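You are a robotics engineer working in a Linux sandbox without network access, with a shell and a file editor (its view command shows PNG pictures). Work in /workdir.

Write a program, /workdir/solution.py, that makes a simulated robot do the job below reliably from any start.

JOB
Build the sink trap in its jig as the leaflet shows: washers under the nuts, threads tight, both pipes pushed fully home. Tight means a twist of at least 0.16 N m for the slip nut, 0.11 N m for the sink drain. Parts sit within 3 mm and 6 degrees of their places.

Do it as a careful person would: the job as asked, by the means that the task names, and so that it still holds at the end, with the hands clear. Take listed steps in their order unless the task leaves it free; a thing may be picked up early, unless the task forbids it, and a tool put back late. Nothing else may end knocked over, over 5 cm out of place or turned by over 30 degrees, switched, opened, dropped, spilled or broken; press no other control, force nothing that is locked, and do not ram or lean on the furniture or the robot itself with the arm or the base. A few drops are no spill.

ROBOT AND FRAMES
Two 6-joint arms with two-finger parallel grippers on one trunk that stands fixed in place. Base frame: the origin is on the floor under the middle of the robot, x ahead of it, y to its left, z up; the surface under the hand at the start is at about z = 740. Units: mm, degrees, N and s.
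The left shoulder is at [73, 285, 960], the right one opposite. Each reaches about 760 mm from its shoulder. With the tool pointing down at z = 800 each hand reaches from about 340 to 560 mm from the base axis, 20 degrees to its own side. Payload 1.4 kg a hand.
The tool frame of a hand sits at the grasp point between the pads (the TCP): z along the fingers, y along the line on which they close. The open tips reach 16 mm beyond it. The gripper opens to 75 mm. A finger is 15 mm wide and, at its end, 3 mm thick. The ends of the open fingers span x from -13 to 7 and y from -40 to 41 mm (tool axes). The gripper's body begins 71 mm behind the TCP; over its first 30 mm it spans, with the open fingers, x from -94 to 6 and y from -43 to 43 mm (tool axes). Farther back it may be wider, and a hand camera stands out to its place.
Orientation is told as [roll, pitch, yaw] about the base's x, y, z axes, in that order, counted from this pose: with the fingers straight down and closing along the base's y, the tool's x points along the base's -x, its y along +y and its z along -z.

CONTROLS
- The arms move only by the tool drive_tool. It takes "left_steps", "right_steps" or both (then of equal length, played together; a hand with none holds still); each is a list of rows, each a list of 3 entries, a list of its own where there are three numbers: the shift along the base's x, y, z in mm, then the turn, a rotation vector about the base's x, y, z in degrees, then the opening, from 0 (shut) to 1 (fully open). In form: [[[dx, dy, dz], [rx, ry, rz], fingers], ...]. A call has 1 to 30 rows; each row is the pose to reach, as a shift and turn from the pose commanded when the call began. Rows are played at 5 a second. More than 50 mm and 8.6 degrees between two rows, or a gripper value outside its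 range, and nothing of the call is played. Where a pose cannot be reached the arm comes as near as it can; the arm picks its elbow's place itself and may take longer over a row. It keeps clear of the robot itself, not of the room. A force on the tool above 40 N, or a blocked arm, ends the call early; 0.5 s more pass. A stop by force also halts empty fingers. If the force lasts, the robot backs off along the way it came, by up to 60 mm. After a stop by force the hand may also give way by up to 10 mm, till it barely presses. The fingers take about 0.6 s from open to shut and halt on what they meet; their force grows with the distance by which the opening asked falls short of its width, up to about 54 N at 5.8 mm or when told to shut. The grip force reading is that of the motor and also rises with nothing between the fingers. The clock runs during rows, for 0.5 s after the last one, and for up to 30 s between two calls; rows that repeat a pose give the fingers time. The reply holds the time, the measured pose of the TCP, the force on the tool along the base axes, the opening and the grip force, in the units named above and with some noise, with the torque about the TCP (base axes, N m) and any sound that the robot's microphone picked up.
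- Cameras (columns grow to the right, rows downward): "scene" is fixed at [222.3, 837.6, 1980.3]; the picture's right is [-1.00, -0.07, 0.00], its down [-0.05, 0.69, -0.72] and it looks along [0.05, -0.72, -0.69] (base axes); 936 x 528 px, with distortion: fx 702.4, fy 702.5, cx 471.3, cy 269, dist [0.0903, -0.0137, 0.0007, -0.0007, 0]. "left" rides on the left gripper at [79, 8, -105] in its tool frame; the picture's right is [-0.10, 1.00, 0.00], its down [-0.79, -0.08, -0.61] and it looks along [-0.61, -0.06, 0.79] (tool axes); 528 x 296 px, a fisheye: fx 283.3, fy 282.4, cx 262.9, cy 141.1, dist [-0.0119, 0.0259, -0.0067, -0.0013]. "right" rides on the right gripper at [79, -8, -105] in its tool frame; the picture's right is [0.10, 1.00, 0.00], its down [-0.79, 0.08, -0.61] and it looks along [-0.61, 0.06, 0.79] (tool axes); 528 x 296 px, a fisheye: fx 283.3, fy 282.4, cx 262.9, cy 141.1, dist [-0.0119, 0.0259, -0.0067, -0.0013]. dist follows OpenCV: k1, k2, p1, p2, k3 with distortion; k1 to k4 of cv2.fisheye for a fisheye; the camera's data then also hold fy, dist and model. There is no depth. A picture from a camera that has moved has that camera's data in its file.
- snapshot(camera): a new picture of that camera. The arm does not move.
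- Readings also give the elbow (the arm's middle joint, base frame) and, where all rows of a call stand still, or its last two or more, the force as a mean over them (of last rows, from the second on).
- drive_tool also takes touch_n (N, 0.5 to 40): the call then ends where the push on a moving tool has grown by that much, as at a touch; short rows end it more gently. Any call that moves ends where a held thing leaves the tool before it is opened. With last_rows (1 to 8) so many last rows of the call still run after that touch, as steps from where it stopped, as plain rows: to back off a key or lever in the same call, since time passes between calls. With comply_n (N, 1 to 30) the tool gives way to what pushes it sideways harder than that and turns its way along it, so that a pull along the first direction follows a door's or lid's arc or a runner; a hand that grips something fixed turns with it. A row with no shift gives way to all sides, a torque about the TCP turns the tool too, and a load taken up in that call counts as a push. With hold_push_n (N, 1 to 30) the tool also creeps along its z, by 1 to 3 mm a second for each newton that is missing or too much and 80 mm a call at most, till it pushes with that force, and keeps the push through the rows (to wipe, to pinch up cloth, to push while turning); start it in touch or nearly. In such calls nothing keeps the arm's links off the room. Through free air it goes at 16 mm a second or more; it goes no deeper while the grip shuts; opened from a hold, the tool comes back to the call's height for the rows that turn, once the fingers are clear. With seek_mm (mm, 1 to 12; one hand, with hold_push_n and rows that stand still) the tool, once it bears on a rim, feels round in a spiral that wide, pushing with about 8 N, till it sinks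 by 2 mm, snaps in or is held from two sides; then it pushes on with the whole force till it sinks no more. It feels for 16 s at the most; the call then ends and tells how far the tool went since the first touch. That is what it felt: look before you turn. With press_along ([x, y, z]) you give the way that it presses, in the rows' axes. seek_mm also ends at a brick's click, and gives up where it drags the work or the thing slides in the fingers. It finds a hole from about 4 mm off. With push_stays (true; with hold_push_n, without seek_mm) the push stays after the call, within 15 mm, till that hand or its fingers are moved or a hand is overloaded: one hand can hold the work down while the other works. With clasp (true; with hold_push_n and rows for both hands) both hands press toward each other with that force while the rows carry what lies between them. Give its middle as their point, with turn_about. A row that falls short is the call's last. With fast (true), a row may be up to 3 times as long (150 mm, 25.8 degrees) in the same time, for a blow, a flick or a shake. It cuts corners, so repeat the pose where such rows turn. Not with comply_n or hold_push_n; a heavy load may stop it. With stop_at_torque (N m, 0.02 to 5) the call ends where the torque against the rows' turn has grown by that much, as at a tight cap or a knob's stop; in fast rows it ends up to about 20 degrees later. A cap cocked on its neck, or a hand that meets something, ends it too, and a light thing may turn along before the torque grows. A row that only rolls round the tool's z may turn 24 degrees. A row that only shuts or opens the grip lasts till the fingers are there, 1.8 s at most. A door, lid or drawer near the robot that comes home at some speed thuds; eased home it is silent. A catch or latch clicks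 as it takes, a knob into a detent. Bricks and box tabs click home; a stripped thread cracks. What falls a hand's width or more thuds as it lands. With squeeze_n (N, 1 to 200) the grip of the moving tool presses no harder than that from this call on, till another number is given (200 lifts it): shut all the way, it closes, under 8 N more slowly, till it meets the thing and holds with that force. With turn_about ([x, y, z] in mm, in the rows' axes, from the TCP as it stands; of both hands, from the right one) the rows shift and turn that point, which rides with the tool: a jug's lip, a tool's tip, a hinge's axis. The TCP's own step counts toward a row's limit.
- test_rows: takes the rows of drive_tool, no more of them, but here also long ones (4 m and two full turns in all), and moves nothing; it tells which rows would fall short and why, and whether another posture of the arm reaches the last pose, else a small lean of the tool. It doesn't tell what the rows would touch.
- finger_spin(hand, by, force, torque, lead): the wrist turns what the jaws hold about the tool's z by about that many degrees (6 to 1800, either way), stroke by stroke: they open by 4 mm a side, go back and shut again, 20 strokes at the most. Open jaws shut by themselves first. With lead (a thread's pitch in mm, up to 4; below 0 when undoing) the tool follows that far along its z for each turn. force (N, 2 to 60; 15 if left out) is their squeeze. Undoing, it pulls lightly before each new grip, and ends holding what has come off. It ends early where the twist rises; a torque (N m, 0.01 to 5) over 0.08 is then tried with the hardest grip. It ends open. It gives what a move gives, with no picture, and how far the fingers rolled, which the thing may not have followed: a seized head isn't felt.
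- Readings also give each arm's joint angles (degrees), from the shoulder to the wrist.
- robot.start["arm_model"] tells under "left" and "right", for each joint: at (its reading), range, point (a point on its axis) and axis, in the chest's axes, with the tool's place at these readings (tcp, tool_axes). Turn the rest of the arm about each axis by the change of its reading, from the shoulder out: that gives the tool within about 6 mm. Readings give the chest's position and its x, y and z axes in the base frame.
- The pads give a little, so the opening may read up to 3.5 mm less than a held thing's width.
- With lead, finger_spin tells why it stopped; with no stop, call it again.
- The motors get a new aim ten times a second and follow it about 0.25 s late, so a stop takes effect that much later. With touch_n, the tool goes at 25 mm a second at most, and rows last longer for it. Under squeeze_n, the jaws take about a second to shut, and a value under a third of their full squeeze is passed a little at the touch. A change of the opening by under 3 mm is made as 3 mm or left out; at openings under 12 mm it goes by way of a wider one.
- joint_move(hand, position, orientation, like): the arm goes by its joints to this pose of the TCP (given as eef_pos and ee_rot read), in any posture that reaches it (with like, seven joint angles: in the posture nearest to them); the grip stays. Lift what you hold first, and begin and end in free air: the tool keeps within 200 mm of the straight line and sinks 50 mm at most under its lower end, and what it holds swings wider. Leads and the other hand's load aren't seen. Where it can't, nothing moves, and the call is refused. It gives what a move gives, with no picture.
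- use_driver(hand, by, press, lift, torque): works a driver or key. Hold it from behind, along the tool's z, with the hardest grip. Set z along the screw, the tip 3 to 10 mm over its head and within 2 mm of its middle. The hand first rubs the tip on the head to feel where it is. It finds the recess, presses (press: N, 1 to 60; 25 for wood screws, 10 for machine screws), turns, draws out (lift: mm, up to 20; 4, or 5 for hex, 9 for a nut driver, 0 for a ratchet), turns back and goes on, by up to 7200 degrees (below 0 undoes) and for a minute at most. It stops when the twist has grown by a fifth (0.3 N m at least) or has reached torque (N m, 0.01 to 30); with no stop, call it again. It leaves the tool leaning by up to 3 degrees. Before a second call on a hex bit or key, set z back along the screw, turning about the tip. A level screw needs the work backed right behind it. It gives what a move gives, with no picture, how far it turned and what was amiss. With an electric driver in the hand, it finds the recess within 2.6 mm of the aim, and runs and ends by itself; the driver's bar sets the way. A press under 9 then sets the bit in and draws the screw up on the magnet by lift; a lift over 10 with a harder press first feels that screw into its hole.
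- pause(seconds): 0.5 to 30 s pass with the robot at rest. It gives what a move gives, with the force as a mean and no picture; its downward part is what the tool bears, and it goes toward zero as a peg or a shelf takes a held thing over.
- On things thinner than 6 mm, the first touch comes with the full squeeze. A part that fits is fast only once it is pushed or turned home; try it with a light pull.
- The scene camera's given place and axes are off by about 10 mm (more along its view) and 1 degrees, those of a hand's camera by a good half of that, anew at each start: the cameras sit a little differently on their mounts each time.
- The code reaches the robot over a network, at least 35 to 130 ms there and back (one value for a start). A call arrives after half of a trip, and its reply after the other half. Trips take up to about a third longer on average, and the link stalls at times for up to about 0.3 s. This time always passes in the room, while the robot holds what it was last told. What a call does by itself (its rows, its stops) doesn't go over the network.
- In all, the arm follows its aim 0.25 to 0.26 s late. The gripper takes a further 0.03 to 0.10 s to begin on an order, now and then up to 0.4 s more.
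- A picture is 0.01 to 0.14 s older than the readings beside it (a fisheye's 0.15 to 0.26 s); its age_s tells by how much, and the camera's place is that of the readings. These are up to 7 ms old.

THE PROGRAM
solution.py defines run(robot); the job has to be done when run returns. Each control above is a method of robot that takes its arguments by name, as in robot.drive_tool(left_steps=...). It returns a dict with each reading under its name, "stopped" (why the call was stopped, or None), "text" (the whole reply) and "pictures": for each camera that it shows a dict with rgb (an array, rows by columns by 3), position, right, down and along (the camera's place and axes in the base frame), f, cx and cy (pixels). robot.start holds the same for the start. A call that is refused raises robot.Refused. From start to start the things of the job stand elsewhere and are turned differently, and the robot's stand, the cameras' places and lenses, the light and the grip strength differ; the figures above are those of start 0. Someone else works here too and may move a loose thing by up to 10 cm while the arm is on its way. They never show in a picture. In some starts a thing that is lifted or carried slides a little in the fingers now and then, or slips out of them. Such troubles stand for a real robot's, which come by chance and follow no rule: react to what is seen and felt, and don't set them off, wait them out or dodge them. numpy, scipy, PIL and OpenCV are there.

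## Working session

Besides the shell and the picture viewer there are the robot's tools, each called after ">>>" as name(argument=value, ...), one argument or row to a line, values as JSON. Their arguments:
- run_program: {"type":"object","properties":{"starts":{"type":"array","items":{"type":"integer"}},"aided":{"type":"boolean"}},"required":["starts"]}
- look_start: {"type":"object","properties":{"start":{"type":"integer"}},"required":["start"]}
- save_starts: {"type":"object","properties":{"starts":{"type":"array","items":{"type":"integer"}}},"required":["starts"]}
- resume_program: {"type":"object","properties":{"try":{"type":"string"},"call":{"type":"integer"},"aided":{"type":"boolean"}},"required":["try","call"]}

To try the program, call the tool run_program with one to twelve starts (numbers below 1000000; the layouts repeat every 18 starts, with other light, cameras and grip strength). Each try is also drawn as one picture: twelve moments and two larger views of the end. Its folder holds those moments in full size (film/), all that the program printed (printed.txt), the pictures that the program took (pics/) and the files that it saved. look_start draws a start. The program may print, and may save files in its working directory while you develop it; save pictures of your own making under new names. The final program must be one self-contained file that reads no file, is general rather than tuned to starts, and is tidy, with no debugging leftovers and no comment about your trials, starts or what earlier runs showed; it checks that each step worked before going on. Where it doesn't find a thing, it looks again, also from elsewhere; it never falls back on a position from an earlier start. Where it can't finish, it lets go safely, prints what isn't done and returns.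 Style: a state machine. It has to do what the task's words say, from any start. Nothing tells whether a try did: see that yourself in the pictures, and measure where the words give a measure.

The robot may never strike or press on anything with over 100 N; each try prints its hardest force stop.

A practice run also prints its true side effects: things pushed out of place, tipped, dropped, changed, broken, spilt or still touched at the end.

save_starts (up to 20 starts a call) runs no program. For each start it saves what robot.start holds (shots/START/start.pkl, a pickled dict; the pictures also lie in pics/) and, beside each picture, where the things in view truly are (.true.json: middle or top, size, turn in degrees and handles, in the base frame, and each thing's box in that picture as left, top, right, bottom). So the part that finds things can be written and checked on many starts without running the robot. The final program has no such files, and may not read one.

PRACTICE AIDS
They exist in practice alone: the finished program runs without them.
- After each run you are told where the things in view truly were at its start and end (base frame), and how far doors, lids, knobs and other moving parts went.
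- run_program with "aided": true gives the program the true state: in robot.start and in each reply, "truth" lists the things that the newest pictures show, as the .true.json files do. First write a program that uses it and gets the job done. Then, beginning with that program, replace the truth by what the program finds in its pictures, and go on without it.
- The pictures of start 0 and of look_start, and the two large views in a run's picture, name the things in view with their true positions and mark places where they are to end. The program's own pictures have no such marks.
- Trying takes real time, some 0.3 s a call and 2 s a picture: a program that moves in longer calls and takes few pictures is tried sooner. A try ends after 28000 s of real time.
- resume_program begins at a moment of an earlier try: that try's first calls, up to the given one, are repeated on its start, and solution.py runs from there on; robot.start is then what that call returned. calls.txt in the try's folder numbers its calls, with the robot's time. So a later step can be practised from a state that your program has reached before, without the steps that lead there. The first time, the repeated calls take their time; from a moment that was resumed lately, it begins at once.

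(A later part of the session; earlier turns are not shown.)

View /workdir/dev/v.png

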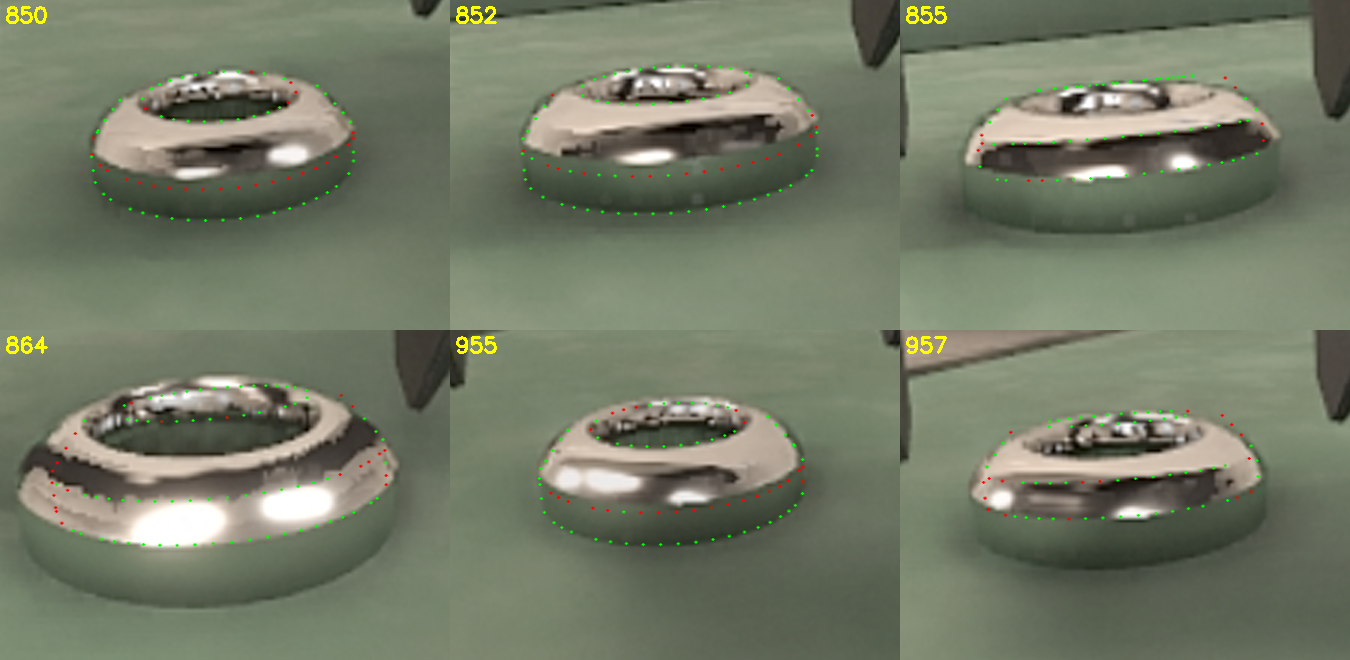

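```bash
cd /workdir; cat src/o_gauge.py src/c_vision.py
```

```text
# ---------------------------------------------------------------- watching a hand at work

LOOSE = np.array([4.0, 4.0, 1.0, 2.0, 2.0, 3.0])  # doubts about a pose: shift, then turn
DROPPED = np.array([1.5, 1.5, 2.5, 4.0, 4.0, 1.5])
HANDED = np.array([4.0, 4.0, 4.0, 2.0, 2.0, 2.0])
GRIPPED = np.array([1.5, 0.3, 1.5, 0.7, 3.0, 0.7])
SLID = np.array([5.0, 0.5, 5.0, 2.0, 10.0, 2.0])


class Gauge:
    """Follows, picture by picture, how a hand and the part in it stand toward a target.

    It corrects the arm's joint angles, the pose of the part in the hand, and those of the target and all it sits on.
    """
    DRIFT = np.array([0.2, 0.25, 0.25, 0.5, 0.5, 0.5])

    def __init__(self, bench, arm, target=None, doubt=None, in_hand=GRIPPED):
        self.bench, self.arm, self.target = bench, arm, target
        self.doubts = {arm.held: in_hand} if arm.held else {}
        while isinstance(target, Part):
            self.doubts[target] = doubt if target is self.target and doubt is not None else target.play
            target = target.base if target.fitted else None
        self.first_doubt = np.diag(np.concatenate([self.DRIFT, *self.doubts.values()]) ** 2)
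        self.doubt, self.support, self.in_view = self.first_doubt, {}, {}

    def watched(self):
        standing = [self.bench.jig] + [part for part in self.bench.parts if part.fitted]
        return list(dict.fromkeys((standing if self.target in standing else []) + list(self.doubts)))

    def pose_of(self, thing, nudges):
        """A thing's pose once the nudges are made; a held thing's is in the tool's frame."""
        T = nudges.get(thing, IDENTITY)
        if thing is self.arm.held:
            return T @ self.arm.hold
        if isinstance(thing, Part) and thing.fitted:
            return self.pose_of(thing.base, nudges) @ thing.local @ about(thing.pivot, T)
        return about(thing.middle, T) @ thing.pose

    def sees_trap(self):
        """Whether the last picture bore out as much of the trap as it should have shown, or else of the jig."""
        standing = [thing for thing in self.in_view if isinstance(thing, Part) and thing.fitted] or set(self.in_view) & {self.bench.jig}
        return sum(self.in_view[thing] * (self.support[thing] - 0.45) for thing in standing) >= 0

    def look(self, touched=False):
        """Take a picture and learn from it. Returns the share of each thing's outline that it bears out."""
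        arm, watched, bend = self.arm, self.watched(), self.bench.parts[0]
        for thing in self.doubts:
            thing.rein_in()
        picture = self.bench.look(arm)
        q = arm.true_joints(picture.q, picture.lead)
        screens = in_camera(picture, self.bench.screens(arm, *watched))

        def nudges_of(x):
            return dict(zip(self.doubts, map(nudge, x[6:].reshape(-1, 6))))

        def poses_of(x):
            into, nudges = inv(arm.links.tool(q + x[:6]) @ arm.seat), nudges_of(x)
            return [(inv(arm.seat) if thing is arm.held else into) @ self.pose_of(thing, nudges) for thing in watched]

        def outlines_at(x):
            placed = [(thing.shape, T) for thing, T in zip(watched, poses_of(x))]
            return [Outline(picture, *one, screens + [other for other in placed if other is not one]) for one in placed]

        def attempt(x, reaches, forgetting):
            prior = np.linalg.inv(self.doubt + forgetting * self.first_doubt)
            x, _ = fit(poses_of, outlines_at(x), prior, reaches, x)
            outlines = outlines_at(x)
            x, information = fit(poses_of, outlines, prior, (2, 2), x)
            return {thing: outline.support(T) for thing, outline, T in zip(watched, outlines, poses_of(x))}, x, information, outlines

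        def merit(support, x, information, outlines):
            weights = [np.sqrt(outline.count) * (1.0 if thing in self.doubts else 0.5) + 1e-6 for thing, outline in zip(watched, outlines)]
            return np.average(list(support.values()), weights=weights)

        starts = [np.zeros(len(self.doubt))]
        if touched and bend.done and bend in self.doubts:
            rolls = np.array([-ROLL, 0, ROLL]) - bend.deviation()[4]
            starts += [roll * np.eye(len(self.doubt))[-2] for roll in rolls if abs(roll) > 1.5]
        best = max((attempt(x, (4, 3), 0.6 if touched else 0.06) for x in starts), key=lambda found: merit(*found))
        for width in (1.0, 4.0, 2.0):
            weak = [thing for thing in (self.target, arm.held) if thing and best[0][thing] < 0.9 * max(self.support.get(thing, 1.0), 0.8)]
            if weak:
                outlines = [outline if thing in weak else None for thing, outline in zip(watched, outlines_at(best[1]))]
                found = attempt(sought(poses_of, outlines, width * self.first_doubt, best[1], self.bench.chance), (3,), width)
                best = found if merit(*found) > merit(*best) + 0.03 else best
        self.support, x, information, outlines = best
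        self.in_view = {thing: outline.count for thing, outline in zip(watched, outlines) if outline.count > 20}
        note('gauge', self, picture, outlines, poses_of(x), x)
        self.doubt, arm.drift = np.linalg.inv(information), arm.drift + x[:6]
        for thing, pose in reversed([(thing, self.pose_of(thing, nudges_of(x))) for thing in self.doubts]):
            if thing is arm.held:
                arm.hold = pose
            else:
                thing.pose = pose
        return self.support


# ---------------------------------------------------------------- pictures and model fitting

class Picture:
    """One camera picture with its lens model and edge gradients."""

    def __init__(self, data):
        self.rgb = np.asarray(data['rgb'])
        self.height, self.width = self.rgb.shape[:2]
        self.focal = np.array([data['f'], data.get('fy', data['f'])], float)
        self.centre = np.array([data['cx'], data['cy']], float)
        self.dist = np.array(data.get('dist', np.zeros(5)), float)
        self.fisheye = data.get('model') == 'fisheye'
        u, _, vt = np.linalg.svd(np.array([data['right'], data['down'], data['along']], float).T)
        self.told = shift(data['position'])
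        self.told[:3, :3] = u @ vt
        self.pose = self.told
        self.free = np.zeros((self.height, self.width), bool)
        self.free[2:-2, 2:-2] = True

    def project(self, X):
        """Pixels of points given in the camera's frame."""
        k = self.dist
        if self.fisheye:
            r = np.hypot(X[..., 0], X[..., 1]) + 1e-9
            t = np.minimum(np.arctan2(r, X[..., 2]), 1.3)
            s = t * t
            scale = t * (1 + s * (k[0] + s * (k[1] + s * (k[2] + s * k[3])))) / r
            return X[..., :2] * scale[..., None] * self.focal + self.centre
        depth = np.maximum(X[..., 2], 0.4 * np.hypot(X[..., 0], X[..., 1]) + 1e-6)
        x, y = X[..., 0] / depth, X[..., 1] / depth
        s = x * x + y * y
        g = 1 + s * (k[0] + s * (k[1] + s * k[4]))
        return np.stack([x * g + 2 * k[2] * x * y + k[3] * (s + 2 * x * x),
                         y * g + k[2] * (s + 2 * y * y) + 2 * k[3] * x * y], -1) * self.focal + self.centre

    def pixels(self, P):
        return self.project(apply(inv(self.pose), P))

    def rays(self, uv):
        """Directions, in the camera's frame, through pixels."""
        uv = np.asarray(uv, float)
        K = np.array([[self.focal[0], 0, self.centre[0]], [0, self.focal[1], self.centre[1]], [0, 0, 1]])
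        undistort = cv2.fisheye.undistortPoints if self.fisheye else cv2.undistortPoints
        n = undistort(uv.reshape(-1, 1, 2), K, self.dist).reshape(uv.shape)
        return unit(np.concatenate([n, np.ones(n.shape[:-1] + (1,))], -1))

    def on_level(self, uv, z):
        ray = self.rays(uv) @ self.pose[:3, :3].T
        return self.pose[:3, 3] + ray * ((z - self.pose[2, 3]) / np.minimum(ray[..., 2], -0.02))[..., None]

    def shows(self, uv):
        i = np.round(uv).astype(int)
        return self.free[np.clip(i[..., 1], 0, self.height - 1), np.clip(i[..., 0], 0, self.width - 1)]

    def paint(self, image, corners, value):
        """Fill the place of a flat face, given in the camera's frame, in an image of this picture's size."""
        rim = np.linspace(corners, np.roll(corners, -1, 0), 7).swapaxes(0, 1).reshape(-1, 3)
        cv2.fillPoly(image, [np.round(self.project(rim)).astype(np.int32)], value)

    @functools.lru_cache(maxsize=8)
    def gradients(self):
        """Slopes of brightness and of two colour contrasts, and the local brightness to scale them by."""
        rgb = self.rgb.astype(np.float32)
        grey = rgb.mean(2)
        colour = np.dstack([rgb[..., 0] - rgb[..., 1], 0.6 * (rgb[..., 2] - rgb[..., :2].mean(2))])
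        layers = np.dstack([cv2.GaussianBlur(grey, (0, 0), 0.6), 1.6 * cv2.GaussianBlur(colour, (0, 0), 0.9)])
        return (cv2.Scharr(layers, -1, 1, 0) / 32, cv2.Scharr(layers, -1, 0, 1) / 32,
                cv2.GaussianBlur(grey, (0, 0), 4) + 0.3 * float(np.median(grey)) + 5)

    @functools.lru_cache(maxsize=2)
    def ridges(self):
        """For eight directions of the normal, how near each pixel is to a clear edge (0 to 1)."""
        gx, gy, level = self.gradients()
        pixels, maps = plane_grid(np.arange(self.width), np.arange(self.height), 0)[..., :2], []
        for c, s in np.float32(rot_z(22.5 * np.arange(8))[:, :2, 0]):
            edge = np.sqrt(np.maximum(np.sum((gx * c + gy * s) ** 2 - 2 * (gy * c - gx * s) ** 2, -1), 0))
            peak = edge >= np.maximum(sample(edge, pixels + (c, s)), sample(edge, pixels - (c, s)))
            ridge = peak * np.clip((edge / level - 0.012) / 0.08, 0, 1) ** 0.7
            maps.append(np.max([share * cv2.dilate(ridge, cv2.getStructuringElement(cv2.MORPH_ELLIPSE, (size, size)))
                                for size, share in ((1, 1.0), (3, 0.7), (5, 0.35), (7, 0.15))], 0))
        return np.where(self.free, np.array(maps), np.float32(0.25))

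    @functools.lru_cache(maxsize=4)
    def close_to(self, hue):
        return cv2.dilate((self.hues == hue).astype(np.float32), cv2.getStructuringElement(cv2.MORPH_ELLIPSE, (5, 5)))

    def edge_strength(self, uv, normal):
        """How strong an edge with these normals is at pixels uv (points by samples by 2)."""
        gx, gy, level = (sample(layer, uv) for layer in self.gradients())
        nx, ny = normal[:, 0, None, None], normal[:, 1, None, None]
        across, along = np.sum((gx * nx + gy * ny) ** 2, -1), np.sum((gy * nx - gx * ny) ** 2, -1)
        return np.sqrt(np.maximum(across - 2 * along, 0)), level


def plane_grid(xs, ys, z):
    x, y = np.meshgrid(xs, ys)
    return np.stack([x, y, np.full(x.shape, float(z))], -1)


def sample(image, uv):
    uv = uv.astype(np.float32)
    return cv2.remap(image, uv[..., 0], uv[..., 1], cv2.INTER_LINEAR, borderMode=cv2.BORDER_REPLICATE)


class Outline:
    """The visible edges of a shape in one picture, to be matched with the picture's edges."""
    FAINT, CLEAR = 0.012, 0.05

    def __init__(self, picture, shape, T, others=(), spacing=3.0, mask=True):
        """T is the shape's pose in the camera's frame; others are (shape, pose in that frame)."""
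        self.picture, self.hue = picture, shape.hue
        eye = inv(T)[:3, 3]
        P, along = shape.edges(eye, spacing * norm(eye - shape.middle) / picture.focal[0])
        uv = picture.project(apply(T, P))
        inside = np.all((uv > 2) & (uv < [picture.width - 3, picture.height - 3]), 1)
        self.masked = mask
        length = np.linalg.norm(np.cross(along, unit(eye - P)), axis=1)
        evenly = np.diff(np.floor(np.cumsum(np.minimum(1.2 * length, 1))), prepend=0) > 0
        keep = (picture.shows(uv) if mask else inside) & (length > 0.2) & evenly
        P, along = P[keep], along[keep]
        keep = ~shape.hides(P, eye)
        P, along = P[keep], along[keep]
        for other, U in others:
            keep = ~other.hides(apply(inv(U) @ T, P), inv(U)[:3, 3])
            P, along = P[keep], along[keep]
        self.points, self.along, self.count = P, along, len(P)

    def projected(self, T):
        uv = self.picture.project(apply(T, self.points))
        d = unit(self.picture.project(apply(T, self.points + 0.1 * self.along)) - uv)
        return uv, np.stack([d[:, 1], -d[:, 0]], 1)

    def match_at(self, T, offsets):
        """Mean edge match (0 to 1) of the outline when shifted by each of the pixel offsets."""
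        uv, normal = self.projected(T)
        every = max(1, self.count // 150)
        uv, normal = uv[::every, None] + offsets, normal[::every]
        strength, level = self.picture.edge_strength(uv, normal)
        match = np.clip((strength / level - 0.5 * self.FAINT) / self.CLEAR, 0, 1) ** 0.7
        return (np.where(self.picture.shows(uv), match, 0.15) if self.masked else match).mean(0)

    def search(self, T, doubt, chance):
        """The nudge of the shape, within about the covariance `doubt`, that best lays the outline on edges."""
        picture, every = self.picture, max(1, self.count // 80)
        P, normal = self.points[::every], self.projected(T)[1][::every]
        ridges = picture.ridges() * (1.0 if self.hue is None else picture.close_to(self.hue))
        direction = np.round(np.degrees(np.arctan2(normal[:, 1], normal[:, 0])) / 22.5).astype(int) % 8
        motions = np.array([np.tile(e, (len(P), 1)) for e in np.eye(3)] + [np.radians(np.cross(e, P)) for e in np.eye(3)]) @ T[:3, :3].T
        X, prior = apply(T, P), np.linalg.inv(doubt)
        J = np.sum((picture.project(X + 0.01 * motions) - picture.project(X)) * normal, -1) * 100
        nudges = chance.multivariate_normal(np.zeros(6), 2 * doubt, 4000)
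        for blur in (3.0, 1.6, 1.0, 0.6, 0.0):
            u, v = np.moveaxis(np.round(picture.project(X + np.tensordot(nudges, motions, 1))).astype(int), -1, 0)
            match = ridges[direction, v.clip(0, picture.height - 1), u.clip(0, picture.width - 1)].mean(1)
            best = nudges[np.argsort(0.005 * np.sum(nudges @ prior * nudges, 1) - match)[:int(10 + 30 * blur)]]
            if blur:
                scatter = np.linalg.inv((2 + 4 / blur) * prior + 3 * J @ J.T / (len(P) * blur ** 2))
                nudges = np.vstack([best, chance.choice(best, 1200) + chance.multivariate_normal(np.zeros(6), scatter, 1200)])
        return best[0]

    def seek(self, T, reach):
        """Find up to three picture edges near each outline point."""
        self.uv, self.normal = self.projected(T)
        steps = np.arange(-reach - 0.5, reach + 0.75, 0.5)
        spots = self.uv[:, None] + self.normal[:, None] * steps[:, None]
        side = np.stack([-self.normal[:, 1], self.normal[:, 0]], 1)[:, None]
        s, level = self.picture.edge_strength(spots, self.normal)
        s = (s + sum(self.picture.edge_strength(spots + k * side, self.normal)[0] for k in (-1.2, 1.2))) / 3
        a, b, c = s[:, :-2], s[:, 1:-1], s[:, 2:]
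        peak = np.where((b > a) & (b >= c), b / level[:, 1:-1], 0)
        if self.masked:
            peak *= self.picture.shows(spots[:, 1:-1])
        if self.hue is not None:
            peak *= sample(self.picture.close_to(self.hue), spots[:, 1:-1])
        place = steps[1:-1] + 0.25 * (c - a) / np.maximum(2 * b - a - c, 1e-6)
        best = np.argsort(-peak, 1)[:, :3]
        peak, self.found = np.take_along_axis(peak, best, 1), np.take_along_axis(place, best, 1)
        self.worth = np.clip((peak - self.FAINT) / self.CLEAR, 0, 1) ** 0.7 * (0.4 + 0.6 * peak / (peak[:, :1] + 1e-9))

    def errors(self, T, scale):
        """Distance of each point from its best edge, and the weight of that match."""
        moved = np.sum((self.picture.project(apply(T, self.points)) - self.uv) * self.normal, 1)
        error = moved[:, None] - self.found
        weight = self.worth / (1 + (error / scale) ** 2) ** 2
        best = np.argmax(weight, 1)[:, None]
        return np.take_along_axis(error, best, 1)[:, 0], np.take_along_axis(weight, best, 1)[:, 0]

    def equations(self, T, scale):
        """Normal equations for a nudge of the shape in its own frame."""
        error, weight = self.errors(T, scale)
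        X = apply(T, self.points)
        uv = self.picture.project(X)
        slope = np.stack([np.sum((self.picture.project(X + 0.01 * e) - uv) * self.normal, 1) for e in np.eye(3)], 1)
        slope = 100 * slope @ T[:3, :3]
        J = np.hstack([slope, np.radians(np.cross(self.points, slope))])
        weight = weight / (1.3 * max(scale, 1.0)) ** 2
        return J.T @ (J * weight[:, None]), J.T @ (error * weight)

    def support(self, T):
        """Share of the outline that lies on picture edges."""
        if self.count < 8:
            return 0.0
        self.seek(T, 2)
        error, weight = self.errors(T, 1.5)
        return float(np.mean((np.abs(error) < 1.2) & (weight > 0.1)))


def linearised(poses_of, x):
    """The poses for the numbers x, and how each pose is nudged by each number."""
    poses = np.array(poses_of(x))
    return poses, np.stack([1e3 * as_nudge(inv(poses) @ np.array(poses_of(x + 1e-3 * e))) for e in np.eye(len(x))], -1)


def sought(poses_of, outlines, doubt, x, chance):
    """Numbers near x, within the covariance `doubt`, found by a wide search for each outline that is not None."""
    change = np.zeros(len(x))
    for outline, T, chain in zip(outlines, *linearised(poses_of, x)):
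        if outline is not None and outline.count >= 20:
            own = chain @ doubt @ chain.T + 1e-4 * np.eye(6)
            change += doubt @ chain.T @ np.linalg.solve(own, outline.search(T, own, chance) - chain @ change)
    return x + change


def fit(poses_of, outlines, spread, stages, x=None):
    """Find the numbers x, expected within `spread` of zero, for which poses_of(x) lays the outlines on the edges.

    Returns x and its information matrix.
    """
    prior = np.diag(1.0 / np.square(spread)) if np.ndim(spread) == 1 else spread
    x = np.zeros(len(prior)) if x is None else np.array(x, float)
    H = prior
    for reach in stages:
        poses, chains = linearised(poses_of, x)
        used = [i for i, outline in enumerate(outlines) if outline.count >= 8]
        for i in used:
            outlines[i].seek(poses[i], reach)
        for scale in (0.7 * reach, 0.5 * reach, 0.4 * reach):
            H, g = prior.copy(), prior @ x
            for i in used:
                A, b = outlines[i].equations(poses[i], scale)
                H += chains[i].T @ A @ chains[i]
                g += chains[i].T @ b
            x = x - np.linalg.solve(H, g)
            poses = poses_of(x)
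    return x, H


def pixel_offsets(radius, step):
    line = np.arange(-int(radius / step), int(radius / step) + 1) * step
    offsets = np.stack(np.meshgrid(line, line), -1).reshape(-1, 2).astype(float)
    return offsets[np.hypot(*offsets.T) <= radius + 1e-6]


def slid(outline, T, radius, count=1):
    """The best poses, best first, that result from sliding the outline over the picture by up to `radius` pixels."""
    offsets = pixel_offsets(radius, 1.5)
    match = outline.match_at(T, offsets) * (1 - 0.2 * (np.hypot(*offsets.T) / radius) ** 2)
    middle = outline.picture.project(apply(T, outline.points.mean(0)))
    poses = []
    for _ in range(count):
        best = offsets[np.argmax(match)]
        match[np.hypot(*(offsets - best).T) < 5] = -1
        poses.append(swing(*outline.picture.rays(np.array([middle, middle + best]))) @ T)
    return poses
```

```bash
cd /workdir; awk '$1>=828 && $1<=1084' runs/065_start36/log.txt | grep -v "STATE plan\|STATE choose\|reached" | sed 's/washer 0.00\/[0-9]* //g; s/nut 0.00\/[0-9]* //g; s/tailpiece 0.00\/[0-9]* //; s/bend 0.00\/[0-9]* //; s/drift \[[^]]*\]//; s/depth //; s/ cpu=.*//; s/  */ /g' | cut -c1-190
```

```text
829 #gauge r flange 0.75/76 flange [ 1.5 1.5 -0.6 -1.4 -0.7 0.4]
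834 #gauge r flange 0.71/80 flange [-0.5 0.7 1.1 -0.5 -0.1 0.9]
840 closed 56.7 58 53.9
843 #gauge r flange 0.75/175 flange [-1.1 -0. -1.6 0.4 -0.7 -0.9]
844 PLAN wall flange place r z2 t21 j3=114 o17
844 STATE bring wall flange t=1511
848 #gauge r jig 0.93/111 arm 0.76/92 flange 0.82/176 flange [ 1.8 -0.1 -2.4 0.1 -0.4 0. ] arm [-0. 0. -0. -0. 0. -0.3] bend [-0.3 0. -0. -0.3 -0.2 -0. ]
848 look -58.4 side 5.3 tilt 0.7 F [ 0. -0. 1.] roll 1.2
848 STATE slide_on wall flange t=1529
848 hook 1.0 [-0.02 0.04 -1. ] [12.23 -4.82] [18.68 29.04]
851 #gauge r jig 0.87/142 arm 0.69/88 flange 0.77/175 flange [ 0.2 -0. -0.2 -0. 0. 0. ] arm [-0. -0. 0. 0. 0. 0.2] bend [-0. -0. 0. 0.1 -0. 0. ]
851 look -52.5 side 0.4 tilt 12.0 F [ 1. -1. 1.] roll 1.2
855 #gauge r jig 0.87/149 arm 0.82/84 flange 0.80/174 flange [ 0.1 0. -0.2 0. -0.1 -0. ] arm [ 0. -0. 0. 0. -0. 0.1] bend [ 0. -0. 0. 0.2 0.1 -0. ]
855 look -49.3 side 0.6 tilt 11.7 F [-1. -1. 0.] roll 1.2
856 advance 0 -43.2 side 0.1 tilt 12.1 F [ 1. -0. 1.] roll 1.2
857 advance 0 -39.3 side 1.0 tilt 12.0 F [ 1. -0. -0.] roll 1.2
859 #gauge r jig 0.89/114 arm 0.73/82 flange 0.79/175 flange [ 0.2 -0. -0.3 0. 0. -0.1] arm [-0. -0. 0. 0. -0. -0.1] bend [-0.2 -0. 0. 0.1 -4. -0. ]
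859 look -43.2 side 11.0 tilt 3.1 F [-1. -2. 1.] roll -2.7
859 rock 7
862 #gauge r jig 0.79/114 arm 0.74/65 flange 0.77/172 flange [ 0.3 -0. -0.5 -0. -0.2 0. ] arm [ 0. -0. 0. 0. 0. 0.3] bend [ 0.3 -0.2 -0. 1. 4.6 -0.2]
862 look -32.1 side 15.2 tilt 4.6 F [-3. 2. -2.] roll 1.8
863 advance 0 -34.3 side 3.6 tilt 3.0 F [-1. -0. 1.] roll 1.8
864 advance 0 -33.2 side 3.4 tilt 3.0 F [-2. 2. 0.] roll 1.8
865 advance 0 -33.9 side 3.4 tilt 2.9 F [-2. -0. 2.] roll 1.8
866 #gauge r jig 0.83/63 arm 0.70/84 flange 0.78/174 flange [ 0.3 -0.1 -0.3 -0. -0.1 0. ] arm [-0. 0. 0. -0. -0.1 -0.2] bend [-0.1 -0. -0.1 0.2 -5.3 0. ]
866 look -43.5 side 14.2 tilt 2.6 F [-2. -0. 2.] roll -3.5
867 advance 0 -40.7 side 0.8 tilt 0.2 F [-1. -1. 0.] roll -3.5
868 advance 0 -42.1 side 1.3 tilt 0.8 F [-1. -2. 0.] roll -3.5
869 advance 0 -41.8 side 1.2 tilt 0.3 F [-0. -1. 0.] roll -3.5
870 advance 0 -41.8 side 1.2 tilt 0.3 F [-1. 0. -1.] roll -3.5
871 #gauge r jig 0.90/104 arm 0.96/48 flange 0.78/174 flange [ 0.1 -0. -0.1 -0. -0.1 0. ] arm [ 0. -0. 0. 0. -0. 0.1] bend [ 0.1 -0. 0.1 0.3 -0.9 -0. ]
871 look -43.2 side 1.8 tilt 1.0 F [-1. 0. -1.] roll -4.4
872 #gauge r jig 0.90/104 arm 0.98/55 flange 0.78/174 flange [ 0. -0. -0. -0. 0. -0.] arm [-0. -0. 0. 0. 0. 0.2] bend [-0.1 -0. 0. 0.2 -0.2 -0. ]
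872 look -43.9 side 2.3 tilt 1.3 F [-1. 0. -1.] roll -4.6
872 TROUBLE the wall flange sticks on its way in
872 STATE recover wall flange t=1563
876 #gauge r flange 0.80/174 flange [ 0.1 -0.1 -0.2 0. -0. -0. ]
876 PLAN wall flange place r z4 t49 j3=151 o17
876 STATE bring wall flange t=1569
876 path right 2 18 0.04
879 #gauge r jig 0.86/37 arm 0.78/96 flange 0.76/173 flange [ 0.2 -0.1 -0.2 0. -0.1 0. ] arm [ 0. -0. 0. 0. -0. 0.2] bend [ 0.1 -0.1 0. 0.6 0.1 -0.1]
879 look -57.0 side 1.1 tilt 0.7 F [-1. 0. 2.] roll -4.5
879 STATE slide_on wall flange t=1583
879 hook 1.0 [ 0.37 -0.52 -0.77] [12.26 -8. ] [18.46 22.05]
882 #gauge r jig 0.83/69 bend 1.00/10 arm 0.75/89 flange 0.81/173 flange [-0. -0. -0. 0. 0. -0.] arm [ 0. 0. 0. -0. -0. 0.3] bend [ 0. -0.1 -0. -0.1 0. -0. ]
882 look -53.3 side 1.7 tilt 10.8 F [-0. -2. -0.] roll -4.5
890 #gauge r jig 0.91/78 bend 0.83/12 arm 0.76/84 flange 0.79/174 flange [-0. -0. 0.1 0. 0. -0. ] arm [-0. -0. -0. 0. -0. -0.1] bend [-0. 0. -0. 0.1 0.1 -0. ]
890 look -49.0 side 0.4 tilt 10.9 F [-0. -0. -0.] roll -4.4
891 advance 0 -43.0 side 1.5 tilt 11.7 F [ 1. -1. -0.] roll -4.4
892 advance 0 -42.9 side 2.5 tilt 11.1 F [-1. -1. 0.] roll -4.4
894 #gauge r jig 0.88/67 bend 1.00/10 arm 0.91/126 flange 0.69/169 flange [-0. -0.1 -0.1 0.1 0.1 -0.1] arm [-0. 0. -0. -0. 0. -0.3] bend [-0.1 0.3 -0. -1.4 2.3 0.2]
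894 look -26.3 side 6.1 tilt 2.0 F [-2. 0. -1.] roll -2.1
895 advance 0 -25.5 side 2.6 tilt 1.5 F [-0. -1. -0.] roll -2.1
896 advance 0 -25.0 side 1.9 tilt 0.4 F [-2. 1. -0.] roll -2.1
897 advance 0 -24.7 side 1.6 tilt 0.4 F [-1. 1. 0.] roll -2.1
898 advance 0 -24.4 side 1.5 tilt 0.6 F [-0. 1. 0.] roll -2.1
899 advance 0 -23.8 side 1.6 tilt 0.2 F [-0. -1. -2.] roll -2.1
900 advance 0 -24.1 side 1.5 tilt 0.4 F [ 0. -1. -0.] roll -2.1
901 advance 0 -23.4 side 1.3 tilt 0.6 F [-0. -0. -1.] roll -2.1
902 advance 0 -22.9 side 1.1 tilt 0.7 F [ 0. -0. -1.] roll -2.1
903 advance 0 -22.2 side 1.2 tilt 0.5 F [ 0. 0. -1.] roll -2.1
904 advance 0 -20.7 side 0.8 tilt 0.8 F [ 1. -1. -0.] roll -2.1
905 advance 0 -20.2 side 1.0 tilt 0.9 F [ 1. -0. -1.] roll -2.1
906 advance 0 -20.1 side 1.0 tilt 0.9 F [1. 0. 0.] roll -2.1
907 advance 0 -20.0 side 1.0 tilt 0.9 F [ 0. -0. 1.] roll -2.1
908 advance 0 -19.9 side 1.0 tilt 0.9 F [ 0. -1. 0.] roll -2.1
909 #gauge r jig 0.91/85 bend 1.00/10 arm 0.95/137 flange 0.61/116 flange [-0.6 0.1 0.4 -0.1 -0.5 0.3] arm [-0. 0. 0. -0. 0. -0.2] bend [-0.1 0.1 -0. -1.3 1.3 0.1]
909 look -16.8 side 3.8 tilt 0.6 F [ 0. -1. 0.] roll -0.9
910 advance 0 -17.1 side 2.9 tilt 0.5 F [-2. 1. 1.] roll -0.9
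911 advance 0 -16.0 side 2.8 tilt 0.6 F [-2. 1. 2.] roll -0.9
912 advance 0 -16.6 side 2.9 tilt 0.5 F [-2. 0. 1.] roll -0.9
913 advance 0 -16.4 side 3.0 tilt 0.5 F [-0. -0. 1.] roll -0.9
914 advance 0 -16.6 side 2.8 tilt 0.5 F [-2. 1. 1.] roll -0.9
915 #gauge r jig 0.93/83 bend 1.00/10 arm 0.96/136 flange 0.58/119 flange [-0.2 0. 0.2 -0. -0.3 0. ] arm [-0. 0. -0. -0. -0. -0.1] bend [-0.1 0. -0.1 -0.3 0.2 0. ]
915 look -16.7 side 3.4 tilt 0.7 F [-2. 1. 1.] roll -0.7
916 #gauge r jig 0.90/83 bend 1.00/10 arm 0.95/136 flange 0.59/116 flange [-0.1 0. 0.2 -0. 0. 0. ] arm [-0. 0. -0. -0. -0. 0.] bend [-0. -0. -0.1 -0.1 0.1 -0. ]
916 look -16.6 side 3.4 tilt 0.6 F [-2. 1. 1.] roll -0.6
920 #gauge r jig 0.80/95 bend 0.29/17 nut 0.28/32 arm 0.29/154 flange 0.53/140 flange [-0.8 1.6 1.5 -5.1 8.7 0. ] arm [-0. -0. -0. 0. 0.1 -1.6] bend [-0.2 -0.1 0. 0.9 0.1 -0.4]
922 #gauge r jig 0.46/119 bend 0.86/22 nut 0.87/84 arm 0.91/150 flange 0.57/128 flange [ 0.7 0.1 6.8 2. -7.7 -0. ] arm [ 0. 0. -0.1 -0.1 0.3 1.6] bend [-1.8 -0.2 -0.1 -1.1 3.3 -0. ]
922 released 0.57 [ 4.3 3.1 -8.5 -2.9 1.7 0. ] flange 224 -576 899 y-52 t87
922 STATE examine wall flange t=1634
925 #gauge r jig 0.88/438 bend 0.94/107 nut 0.88/83 nut 0.77/95 tailpiece 0.87/94 arm 0.81/124 flange 0.48/79 flange [-0.1 -0.2 0.4 -2. 0.4 -0. ] arm [ 0. 0. -0. -0. -0. 0.4] bend [ 0.3 -0.2
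925 #watched 1 [-0.1 -0.2 0.4 -2. 0.4 0. ]
927 #gauge r jig 0.94/419 bend 0.85/66 nut 0.75/91 nut 0.82/68 tailpiece 0.88/101 arm 0.94/125 flange 0.39/72 flange [-0. 0. -0.4 -0.6 -0.3 0. ] arm [ 0. 0. 0. -0.1 0. -0.3] bend [ 0.2 0.1 -
927 #watched 1 [-0.1 -0.1 0.1 -2.6 0.2 -0. ]
929 #gauge r jig 0.87/247 bend 0.76/21 nut 0.89/74 nut 0.62/39 tailpiece 0.63/35 arm 0.88/145 flange 0.22/122 flange [ 0.1 0.1 1. 0.3 -1.4 0. ] arm [-0. -0. 0. 0. -0. -0.1] bend [ 0.2 0.2 -0
929 #watched 1 [-0. -0. 1.4 -1.6 -0.9 0. ]
932 #gauge r jig 0.62/16 arm 0.79/100 flange 0.63/135 flange [ 0.7 0.8 -2.6 -6.8 6.5 -0. ] arm [ 0. 0. 0. -0. -0. 0.] bend [ 0.3 0. 0.1 -0.2 0.5 0. ]
932 #watched 2 [ 0.6 0.6 -2.2 -8.8 6.9 0. ]
932 EXAMINED wall flange -2.2 0.8 11.2 bend [-2.7 -1.2 -0. -1.7 2.9 0.4] flange 224 -576 899 y-52 t87
932 STATE shift_flange wall flange t=1662
932 grasp 311.39 right 8.96 58 0
936 #gauge r jig 0.00/0 arm 0.95/80 flange 0.68/155 flange [-0.1 -0.3 -5.6 2.1 -1.2 -0. ] arm [-0. 0. 0. -0. 0. 0.1] bend [-0. 0. 0. -0.1 0.4 0. ]
938 #gauge r jig 0.00/0 arm 0.94/83 flange 0.61/179 flange [-0.3 -0.4 -1.4 0.1 -0.6 0. ] arm [ 0. -0. 0. 0. 0. -0.3] bend [ 0.1 -0. 0. 0.2 0.1 -0.1]
941 #gauge r jig 0.00/0 arm 0.94/100 flange 0.67/193 flange [-0.2 0. -0.2 -0.2 0.1 0. ] arm [-0. 0. -0. 0. -0. 0.] bend [-0. 0. -0. 0. -0.5 0. ]
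943 #gauge r jig 0.00/0 arm 0.93/106 flange 0.66/154 flange [-0.5 0.8 0.9 -1.8 5.3 0. ] arm [ 0. -0. -0. 0. -0. 0.] bend [ 0. 0. -0. 0.3 -0.1 0. ]
943 slide -8.29
949 #gauge r jig 0.00/0 arm 0.95/103 flange 0.65/156 flange [-0.1 -0.3 -1.5 -0.7 0.6 -0. ] arm [-0. 0. 0. 0. 0. -0.1] bend [-0.1 0. 0. 0.1 -0.2 -0. ]
949 slide -1.81
951 #gauge r jig 0.00/0 arm 0.94/103 flange 0.62/157 flange [-0.2 -0.2 -1.7 -0.3 1. 0. ] arm [-0. 0. -0. 0. 0. 0.] bend [-0.1 0. -0. -0. -0.1 0. ]
951 slide -1.4
953 #gauge r jig 0.00/0 arm 0.88/104 flange 0.64/158 flange [-0.1 -0.1 -1.1 0.1 1. 0. ] arm [-0. 0. -0. 0. 0. 0.1] bend [-0. 0. -0. 0.1 -0.1 0. ]
953 slide -1.15
959 #gauge r jig 0.00/0 arm 0.92/105 flange 0.67/158 flange [-0.2 0. -1.4 0. 0.1 0. ] arm [-0. 0. -0. -0. -0. 0.1] bend [-0.1 0. -0. -0.1 -0.3 0. ]
962 #gauge r jig 0.00/0 arm 0.95/86 flange 0.52/151 flange [ 0.1 -0.2 -3.7 0.5 1.6 0. ] arm [ 0. -0. 0. -0. 0. 0.] bend [ 0. -0. 0.1 -0.3 1.3 -0. ]
962 STATE examine wall flange t=1698
965 #gauge r jig 0.94/440 bend 0.90/69 nut 0.94/49 nut 0.85/72 tailpiece 0.67/9 arm 0.88/131 flange 0.34/74 flange [-0.1 -0.8 0.8 0.4 0.1 -0. ] arm [-0. 0. -0. -0. 0. 0.] bend [-0.1 -0.3 -0.
965 #watched 0 [-1.2 -1.1 -3.5 -8.6 14.8 0. ]
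967 #gauge r jig 0.85/198 bend 0.79/24 nut 0.90/49 nut 0.65/40 tailpiece 0.50/16 arm 0.88/145 flange 0.34/93 flange [-0.9 0.9 2.7 -0.6 -0.8 0. ] arm [-0. -0. 0. 0. -0. 0.3] bend [ 0.1 0.2 -0
967 #watched 0 [-1.6 0.8 -1.8 -9.6 13.9 -0. ]
970 #gauge r jig 0.00/0 nut 1.00/26 nut 0.96/27 tailpiece 0.60/86 arm 0.89/151 flange 0.60/87 flange [ -0.7 1.5 -4.5 10.2 -11. -0. ] arm [-0. -0. 0. 0.1 -0.1 0.2] bend [-0. -0. -0. 0.1 -0.7 
970 #watched 1 [-3.1 0.3 -8.7 1.2 3.6 0. ]
973 #gauge r jig 0.77/91 bend 0.88/8 nut 0.84/32 nut 0.65/20 tailpiece 0.74/34 arm 0.98/133 flange 0.65/88 flange [ 0.4 -1.1 -0.9 -1.1 -1. 0. ] arm [-0. 0. -0. -0. 0.1 -0.1] bend [-0.5 0.2 -
973 #watched 2 [-2.7 -0.8 -9.6 0.1 2.7 0. ]
973 EXAMINED wall flange -9.6 2.8 2.7 bend [-3.7 -1. -0.1 -1.6 3.1 -0.2] flange 223 -577 896 y-53 t86
973 STATE shift_flange wall flange t=1727
973 grasp 313.28 right 12.07 58 0
977 #gauge r jig 0.00/0 arm 0.99/75 flange 0.70/144 flange [ 0.9 -0.5 -0.2 -2.8 -0.6 0. ] arm [-0. 0. -0. -0. -0. -0.1] bend [-0.1 0.1 -0. -0.6 -0.1 0. ]
979 #gauge r jig 0.00/0 arm 0.96/85 flange 0.64/176 flange [ 0.1 -0. 0.1 -0.6 0.1 0. ] arm [-0. -0. -0. 0. -0. -0.] bend [-0. -0. -0. 0. -0.1 -0. ]
982 #gauge r jig 0.00/0 arm 0.99/89 flange 0.67/174 flange [ 0.1 -0.2 0.4 2.1 -1.5 -0. ] arm [-0. 0. -0. -0. 0. 0.] bend [-0.1 0. -0. -0.1 0.1 0. ]
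986 #gauge r jig 0.00/0 arm 0.99/88 flange 0.55/119 flange [ 0.3 0.2 0.6 0.7 -0.8 0. ] arm [ 0. -0. 0. 0. -0. 0.2] bend [ 0. -0. 0. 0.1 -0.4 0. ]
986 slide -8.78
989 #gauge r jig 0.00/0 arm 0.94/109 flange 0.58/140 flange [ 0.2 0.3 -1.7 0.1 0. 0. ] arm [-0. 0. -0. -0. 0. -0.1] bend [-0.1 0. -0. -0.1 -0. 0. ]
989 slide -1.37
991 #gauge r jig 0.00/0 arm 0.96/109 flange 0.59/140 flange [ 0.1 0.3 -0.2 0. 0.1 -0. ] arm [-0. -0. -0. 0. 0. 0.1] bend [-0. -0. -0. 0. 0. 0.]
991 slide 0.03
994 #gauge r jig 0.00/0 arm 0.96/89 flange 0.66/150 flange [-0.1 0.1 -0.1 0.5 -0.5 0. ] arm [ 0. 0. 0. -0. 0. -0.1] bend [ 0. 0. 0. -0.1 0.1 -0. ]
994 STATE examine wall flange t=1755
997 #gauge r jig 0.92/377 bend 0.87/69 nut 0.77/91 nut 0.81/68 tailpiece 0.84/92 arm 0.96/135 flange 0.47/74 flange [-0.3 -0.7 1.2 -0.3 -2.4 0. ] arm [-0. 0. 0. -0.1 0. -0.5] bend [ 0.2 -0.1
997 #watched 1 [-1.3 -1.2 1.1 -0.1 -2.8 0. ]
999 #gauge r jig 0.80/132 bend 0.95/86 nut 0.86/86 nut 0.86/101 tailpiece 0.84/96 arm 0.89/140 flange 0.46/74 flange [ 0.1 0.6 0.3 -0.8 0.5 0. ] arm [ 0. 0. -0. -0. 0. 0.5] bend [-0.1 -0. -0
999 #watched 2 [-1.3 -0.6 1.3 -1. -2.3 0. ]
999 EXAMINED wall flange 1.3 1.4 2.5 bend [-4.5 -0.5 -0.2 -0.9 3.8 0.1] flange 229 -570 896 y-54 t86
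999 STATE shift_flange wall flange t=1766
999 grasp 313.49 right 12.8 58 0
1003 #gauge r jig 0.00/0 arm 0.99/87 flange 0.71/139 flange [ 0.1 -0.1 -0.5 1.1 1.3 -0. ] arm [-0. 0. 0. -0. 0. -0.1] bend [-0. 0. 0. -0.4 -0.1 0. ]
1005 #gauge r jig 0.00/0 arm 0.96/101 flange 0.69/160 flange [ 0. 0. 0.2 -0.1 0.3 -0. ] arm [-0. -0. -0. 0. 0. -0.2] bend [-0. -0. -0. 0.2 0.2 -0.1]
1008 #gauge r jig 0.00/0 arm 0.94/109 flange 0.74/182 flange [-0.1 -0. -0.5 -0.3 0.2 -0. ] arm [ 0. 0. -0. -0. -0. 0.] bend [ 0. 0. -0. -0. -0.4 0. ]
1010 #gauge r jig 0.00/0 arm 0.95/112 flange 0.60/138 flange [ 0.1 0.2 0.1 0.3 0.2 -0. ] arm [-0. 0. -0. 0. -0. -0.1] bend [-0. 0. -0. 0. -0.3 -0. ]
1010 slide 0.68
1013 #gauge r jig 0.00/0 arm 0.95/110 flange 0.60/141 flange [ 0.2 0. 0.4 0.2 -0.4 -0. ] arm [ 0. 0. -0. 0. -0. 0.1] bend [ 0. 0. -0. -0. -0.1 0. ]
1013 slide 0.52
1016 #gauge r jig 0.00/0 arm 0.99/89 flange 0.68/157 flange [-0. -0.1 -0.7 -0.3 -0. -0. ] arm [-0. 0. 0. -0. 0. -0.] bend [-0. 0. 0. -0. 0.2 0. ]
1016 STATE examine wall flange t=1791
1019 #gauge r jig 0.91/384 bend 0.85/74 nut 0.74/90 nut 0.72/83 tailpiece 0.88/102 arm 0.96/131 flange 0.41/79 flange [-0.1 0.4 0.8 -1.9 -1.1 0. ] arm [-0. 0. 0. -0.1 0. -0.3] bend [ 0.2 -0.
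1019 #watched 0 [-1.1 -0.1 0.6 -1.9 -1.8 -0. ]
1021 #gauge r jig 0.86/218 bend 0.91/109 nut 0.91/79 nut 0.87/99 tailpiece 0.80/90 arm 0.80/137 flange 0.65/103 flange [ 0. 0.3 -1.1 -0.1 -0.1 0. ] arm [ 0. 0. 0. -0. 0. 0.2] bend [ 0.2 -0.1
1021 #watched 1 [-0.9 -0.3 -1.3 -0.1 -0.8 -0. ]
1024 #gauge r jig 0.94/124 arm 0.87/136 flange 0.45/118 flange [ 0.3 -0.4 0.4 -0.4 0.4 -0. ] arm [ 0. 0. 0. -0. 0. -0.1] bend [ 0. 0. 0. -0.4 -0.1 0. ]
1024 #watched 1 [-0.7 -0.7 -0.9 -0.5 -0.3 0. ]
1027 #gauge r jig 0.94/35 arm 0.99/98 flange 0.55/109 flange [-0. 0.3 0.1 -0.8 1.4 -0. ] arm [-0. -0. -0. 0. 0. -0.1] bend [-0.3 -0. -0. 0. -0.7 -0. ]
1027 #watched 2 [-1. -0. -1.2 -0.9 0.6 0. ]
1027 EXAMINED wall flange -1.2 1.0 1.1 bend [-3.6 -1.1 -0.4 -1.5 2.9 0.1] flange 229 -571 896 y-54 t86
1027 STATE shift_flange wall flange t=1818
1027 grasp 313.24 right 13.01 58 0
1031 #gauge r jig 0.00/0 arm 0.96/83 flange 0.64/150 flange [ 0. -0.2 1.2 -1.4 -0.1 -0. ] arm [-0. 0. 0. -0. 0. 0.2] bend [-0. 0.1 0. -0.3 0.9 0.1]
1033 #gauge r jig 0.00/0 arm 0.98/99 flange 0.66/167 flange [-0.1 -0.2 -0.3 2.1 -1.7 -0. ] arm [-0. -0. -0. 0. -0. -0.1] bend [ 0. -0. -0. 0.1 -0.4 -0. ]
1036 #gauge r jig 0.00/0 arm 0.94/107 flange 0.68/182 flange [-0.1 -0.3 0.2 0.3 0.5 -0. ] arm [ 0. -0. -0. 0. -0. 0.3] bend [ 0. -0. -0. 0.3 -0.1 -0. ]
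1038 #gauge r jig 0.00/0 arm 0.88/110 flange 0.67/132 flange [ 0.2 1.1 2.3 -0.4 -0.8 -0. ] arm [ 0. -0. -0. 0. -0. -0.1] bend [ 0.1 -0. -0. 0.1 -0.4 -0. ]
1038 slide 2.25
1041 #gauge r jig 0.00/0 arm 0.95/105 flange 0.63/134 flange [ 0.5 0.1 1.3 0.1 -1. 0. ] arm [ 0. -0. 0. 0. 0. 0.] bend [ 0.1 -0. 0. 0.2 0.2 -0. ]
1041 slide 1.46
1043 #gauge r jig 0.00/0 arm 0.95/104 flange 0.69/136 flange [ 0.3 0.1 1.6 0.4 -0.8 0. ] arm [ 0. -0. 0. 0. -0. 0.1] bend [ 0.1 -0. 0. 0.1 0.3 0. ]
1043 slide 1.87
1046 #gauge r jig 0.00/0 arm 0.99/92 flange 0.67/138 flange [ 0.2 0.1 0.4 0.1 -0.9 0. ] arm [0. 0. 0. 0. 0. 0.] bend [0. 0. 0. 0. 0.1 0. ]
1046 slide 0.23
1049 #gauge r jig 0.00/0 arm 0.96/77 flange 0.74/158 flange [-0.2 -0.3 -4.3 1.5 1.8 0. ] arm [-0. 0. 0. -0. 0. -0.2] bend [-0.1 0. 0. -0.3 0.2 -0. ]
1049 STATE examine wall flange t=1846
1052 #gauge r jig 0.91/350 bend 0.91/85 nut 0.78/87 nut 0.82/93 tailpiece 0.84/100 arm 0.92/130 flange 0.48/71 flange [-0.1 -1.3 -0.8 -2.7 -0.8 0. ] arm [-0. 0. 0. -0.1 0. 0.1] bend [ 0.2 -0
1052 #watched 1 [ 0.2 -0.9 -4.9 -0.8 -3.2 0. ]
1054 #gauge r jig 0.88/252 bend 0.95/120 nut 0.92/75 nut 0.85/98 tailpiece 0.79/89 arm 0.92/142 flange 0.51/72 flange [-0.3 -0.2 0. -0.8 0.7 -0. ] arm [ 0. 0. 0. -0. 0.1 0.3] bend [ 0.3 -0.2
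1054 #watched 2 [-0.1 -1. -4.9 -1.6 -2.6 0. ]
1054 EXAMINED wall flange -4.9 1.0 3.0 bend [-3.8 -1. -0.5 -1. 3.6 -0. ] flange 225 -574 895 y-54 t86
1054 STATE shift_flange wall flange t=1858
1054 grasp 319.05 right 12.48 58 0
1060 #gauge r jig 0.00/0 arm 0.98/81 flange 0.74/152 flange [-0.3 0.2 0.2 1.5 0.8 -0. ] arm [-0. 0. 0. -0. 0. 0.] bend [-0.1 0.1 0. -0.3 -0.2 0.1]
1062 #gauge r jig 0.00/0 arm 0.95/93 flange 0.70/171 flange [-0.2 -0. -0.1 0.1 0.2 -0. ] arm [ 0. -0. 0. 0. -0. -0.2] bend [ 0. -0. 0. 0.2 0.1 -0. ]
1065 #gauge r jig 0.00/0 arm 1.00/93 flange 0.76/196 flange [-0.1 -0. -0. -0. 0.4 -0. ] arm [-0. 0. -0. -0. -0. -0.1] bend [-0. 0. -0. -0.1 -0. 0. ]
1068 #gauge r jig 0.00/0 arm 1.00/94 flange 0.60/145 flange [ 0.2 0. 0.4 0.1 0.2 -0. ] arm [-0. -0. -0. 0. -0. 0.] bend [-0. -0. -0. 0. -0.4 -0. ]
1068 slide -4.57
1073 #gauge r jig 0.00/0 arm 0.95/110 flange 0.61/143 flange [ 0.2 0.1 1.2 -0.1 0.5 -0. ] arm [ 0. -0. -0. 0. -0. 0.1] bend [ 0.1 -0. -0. 0.1 0.1 0. ]
1073 slide 1.16
1075 #gauge r jig 0.00/0 arm 0.95/110 flange 0.61/141 flange [ 0.1 0. 1.5 0.1 -0.3 0. ] arm [ 0. -0. 0. 0. -0. 0.] bend [ 0.1 -0. 0. 0.1 0.1 -0. ]
1075 slide 1.3
1079 #gauge r jig 0.00/0 arm 0.94/109 flange 0.65/142 flange [ 0. 0.2 1. 0. -0.4 -0. ] arm [ 0. -0. 0. 0. 0. -0.] bend [ 0.1 -0. 0. 0.1 0.1 -0. ]
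1079 slide 1.32
1081 #gauge r jig 0.00/0 arm 0.96/108 flange 0.65/142 flange [ 0.1 -0.1 1.7 -0. -0.4 -0. ] arm [ 0. -0. 0. 0. -0. -0.] bend [ 0.1 -0. 0. 0.1 0.2 -0. ]
1084 #gauge r jig 0.00/0 arm 0.71/89 flange 0.70/159 flange [-0.1 -0. 0. -0.3 0. 0. ] arm [-0. -0. 0. 0. 0. 0.2] bend [-0. -0. 0. 0. 0.4 0. ]
1084 STATE examine wall flange t=1898
1084 HALT
```

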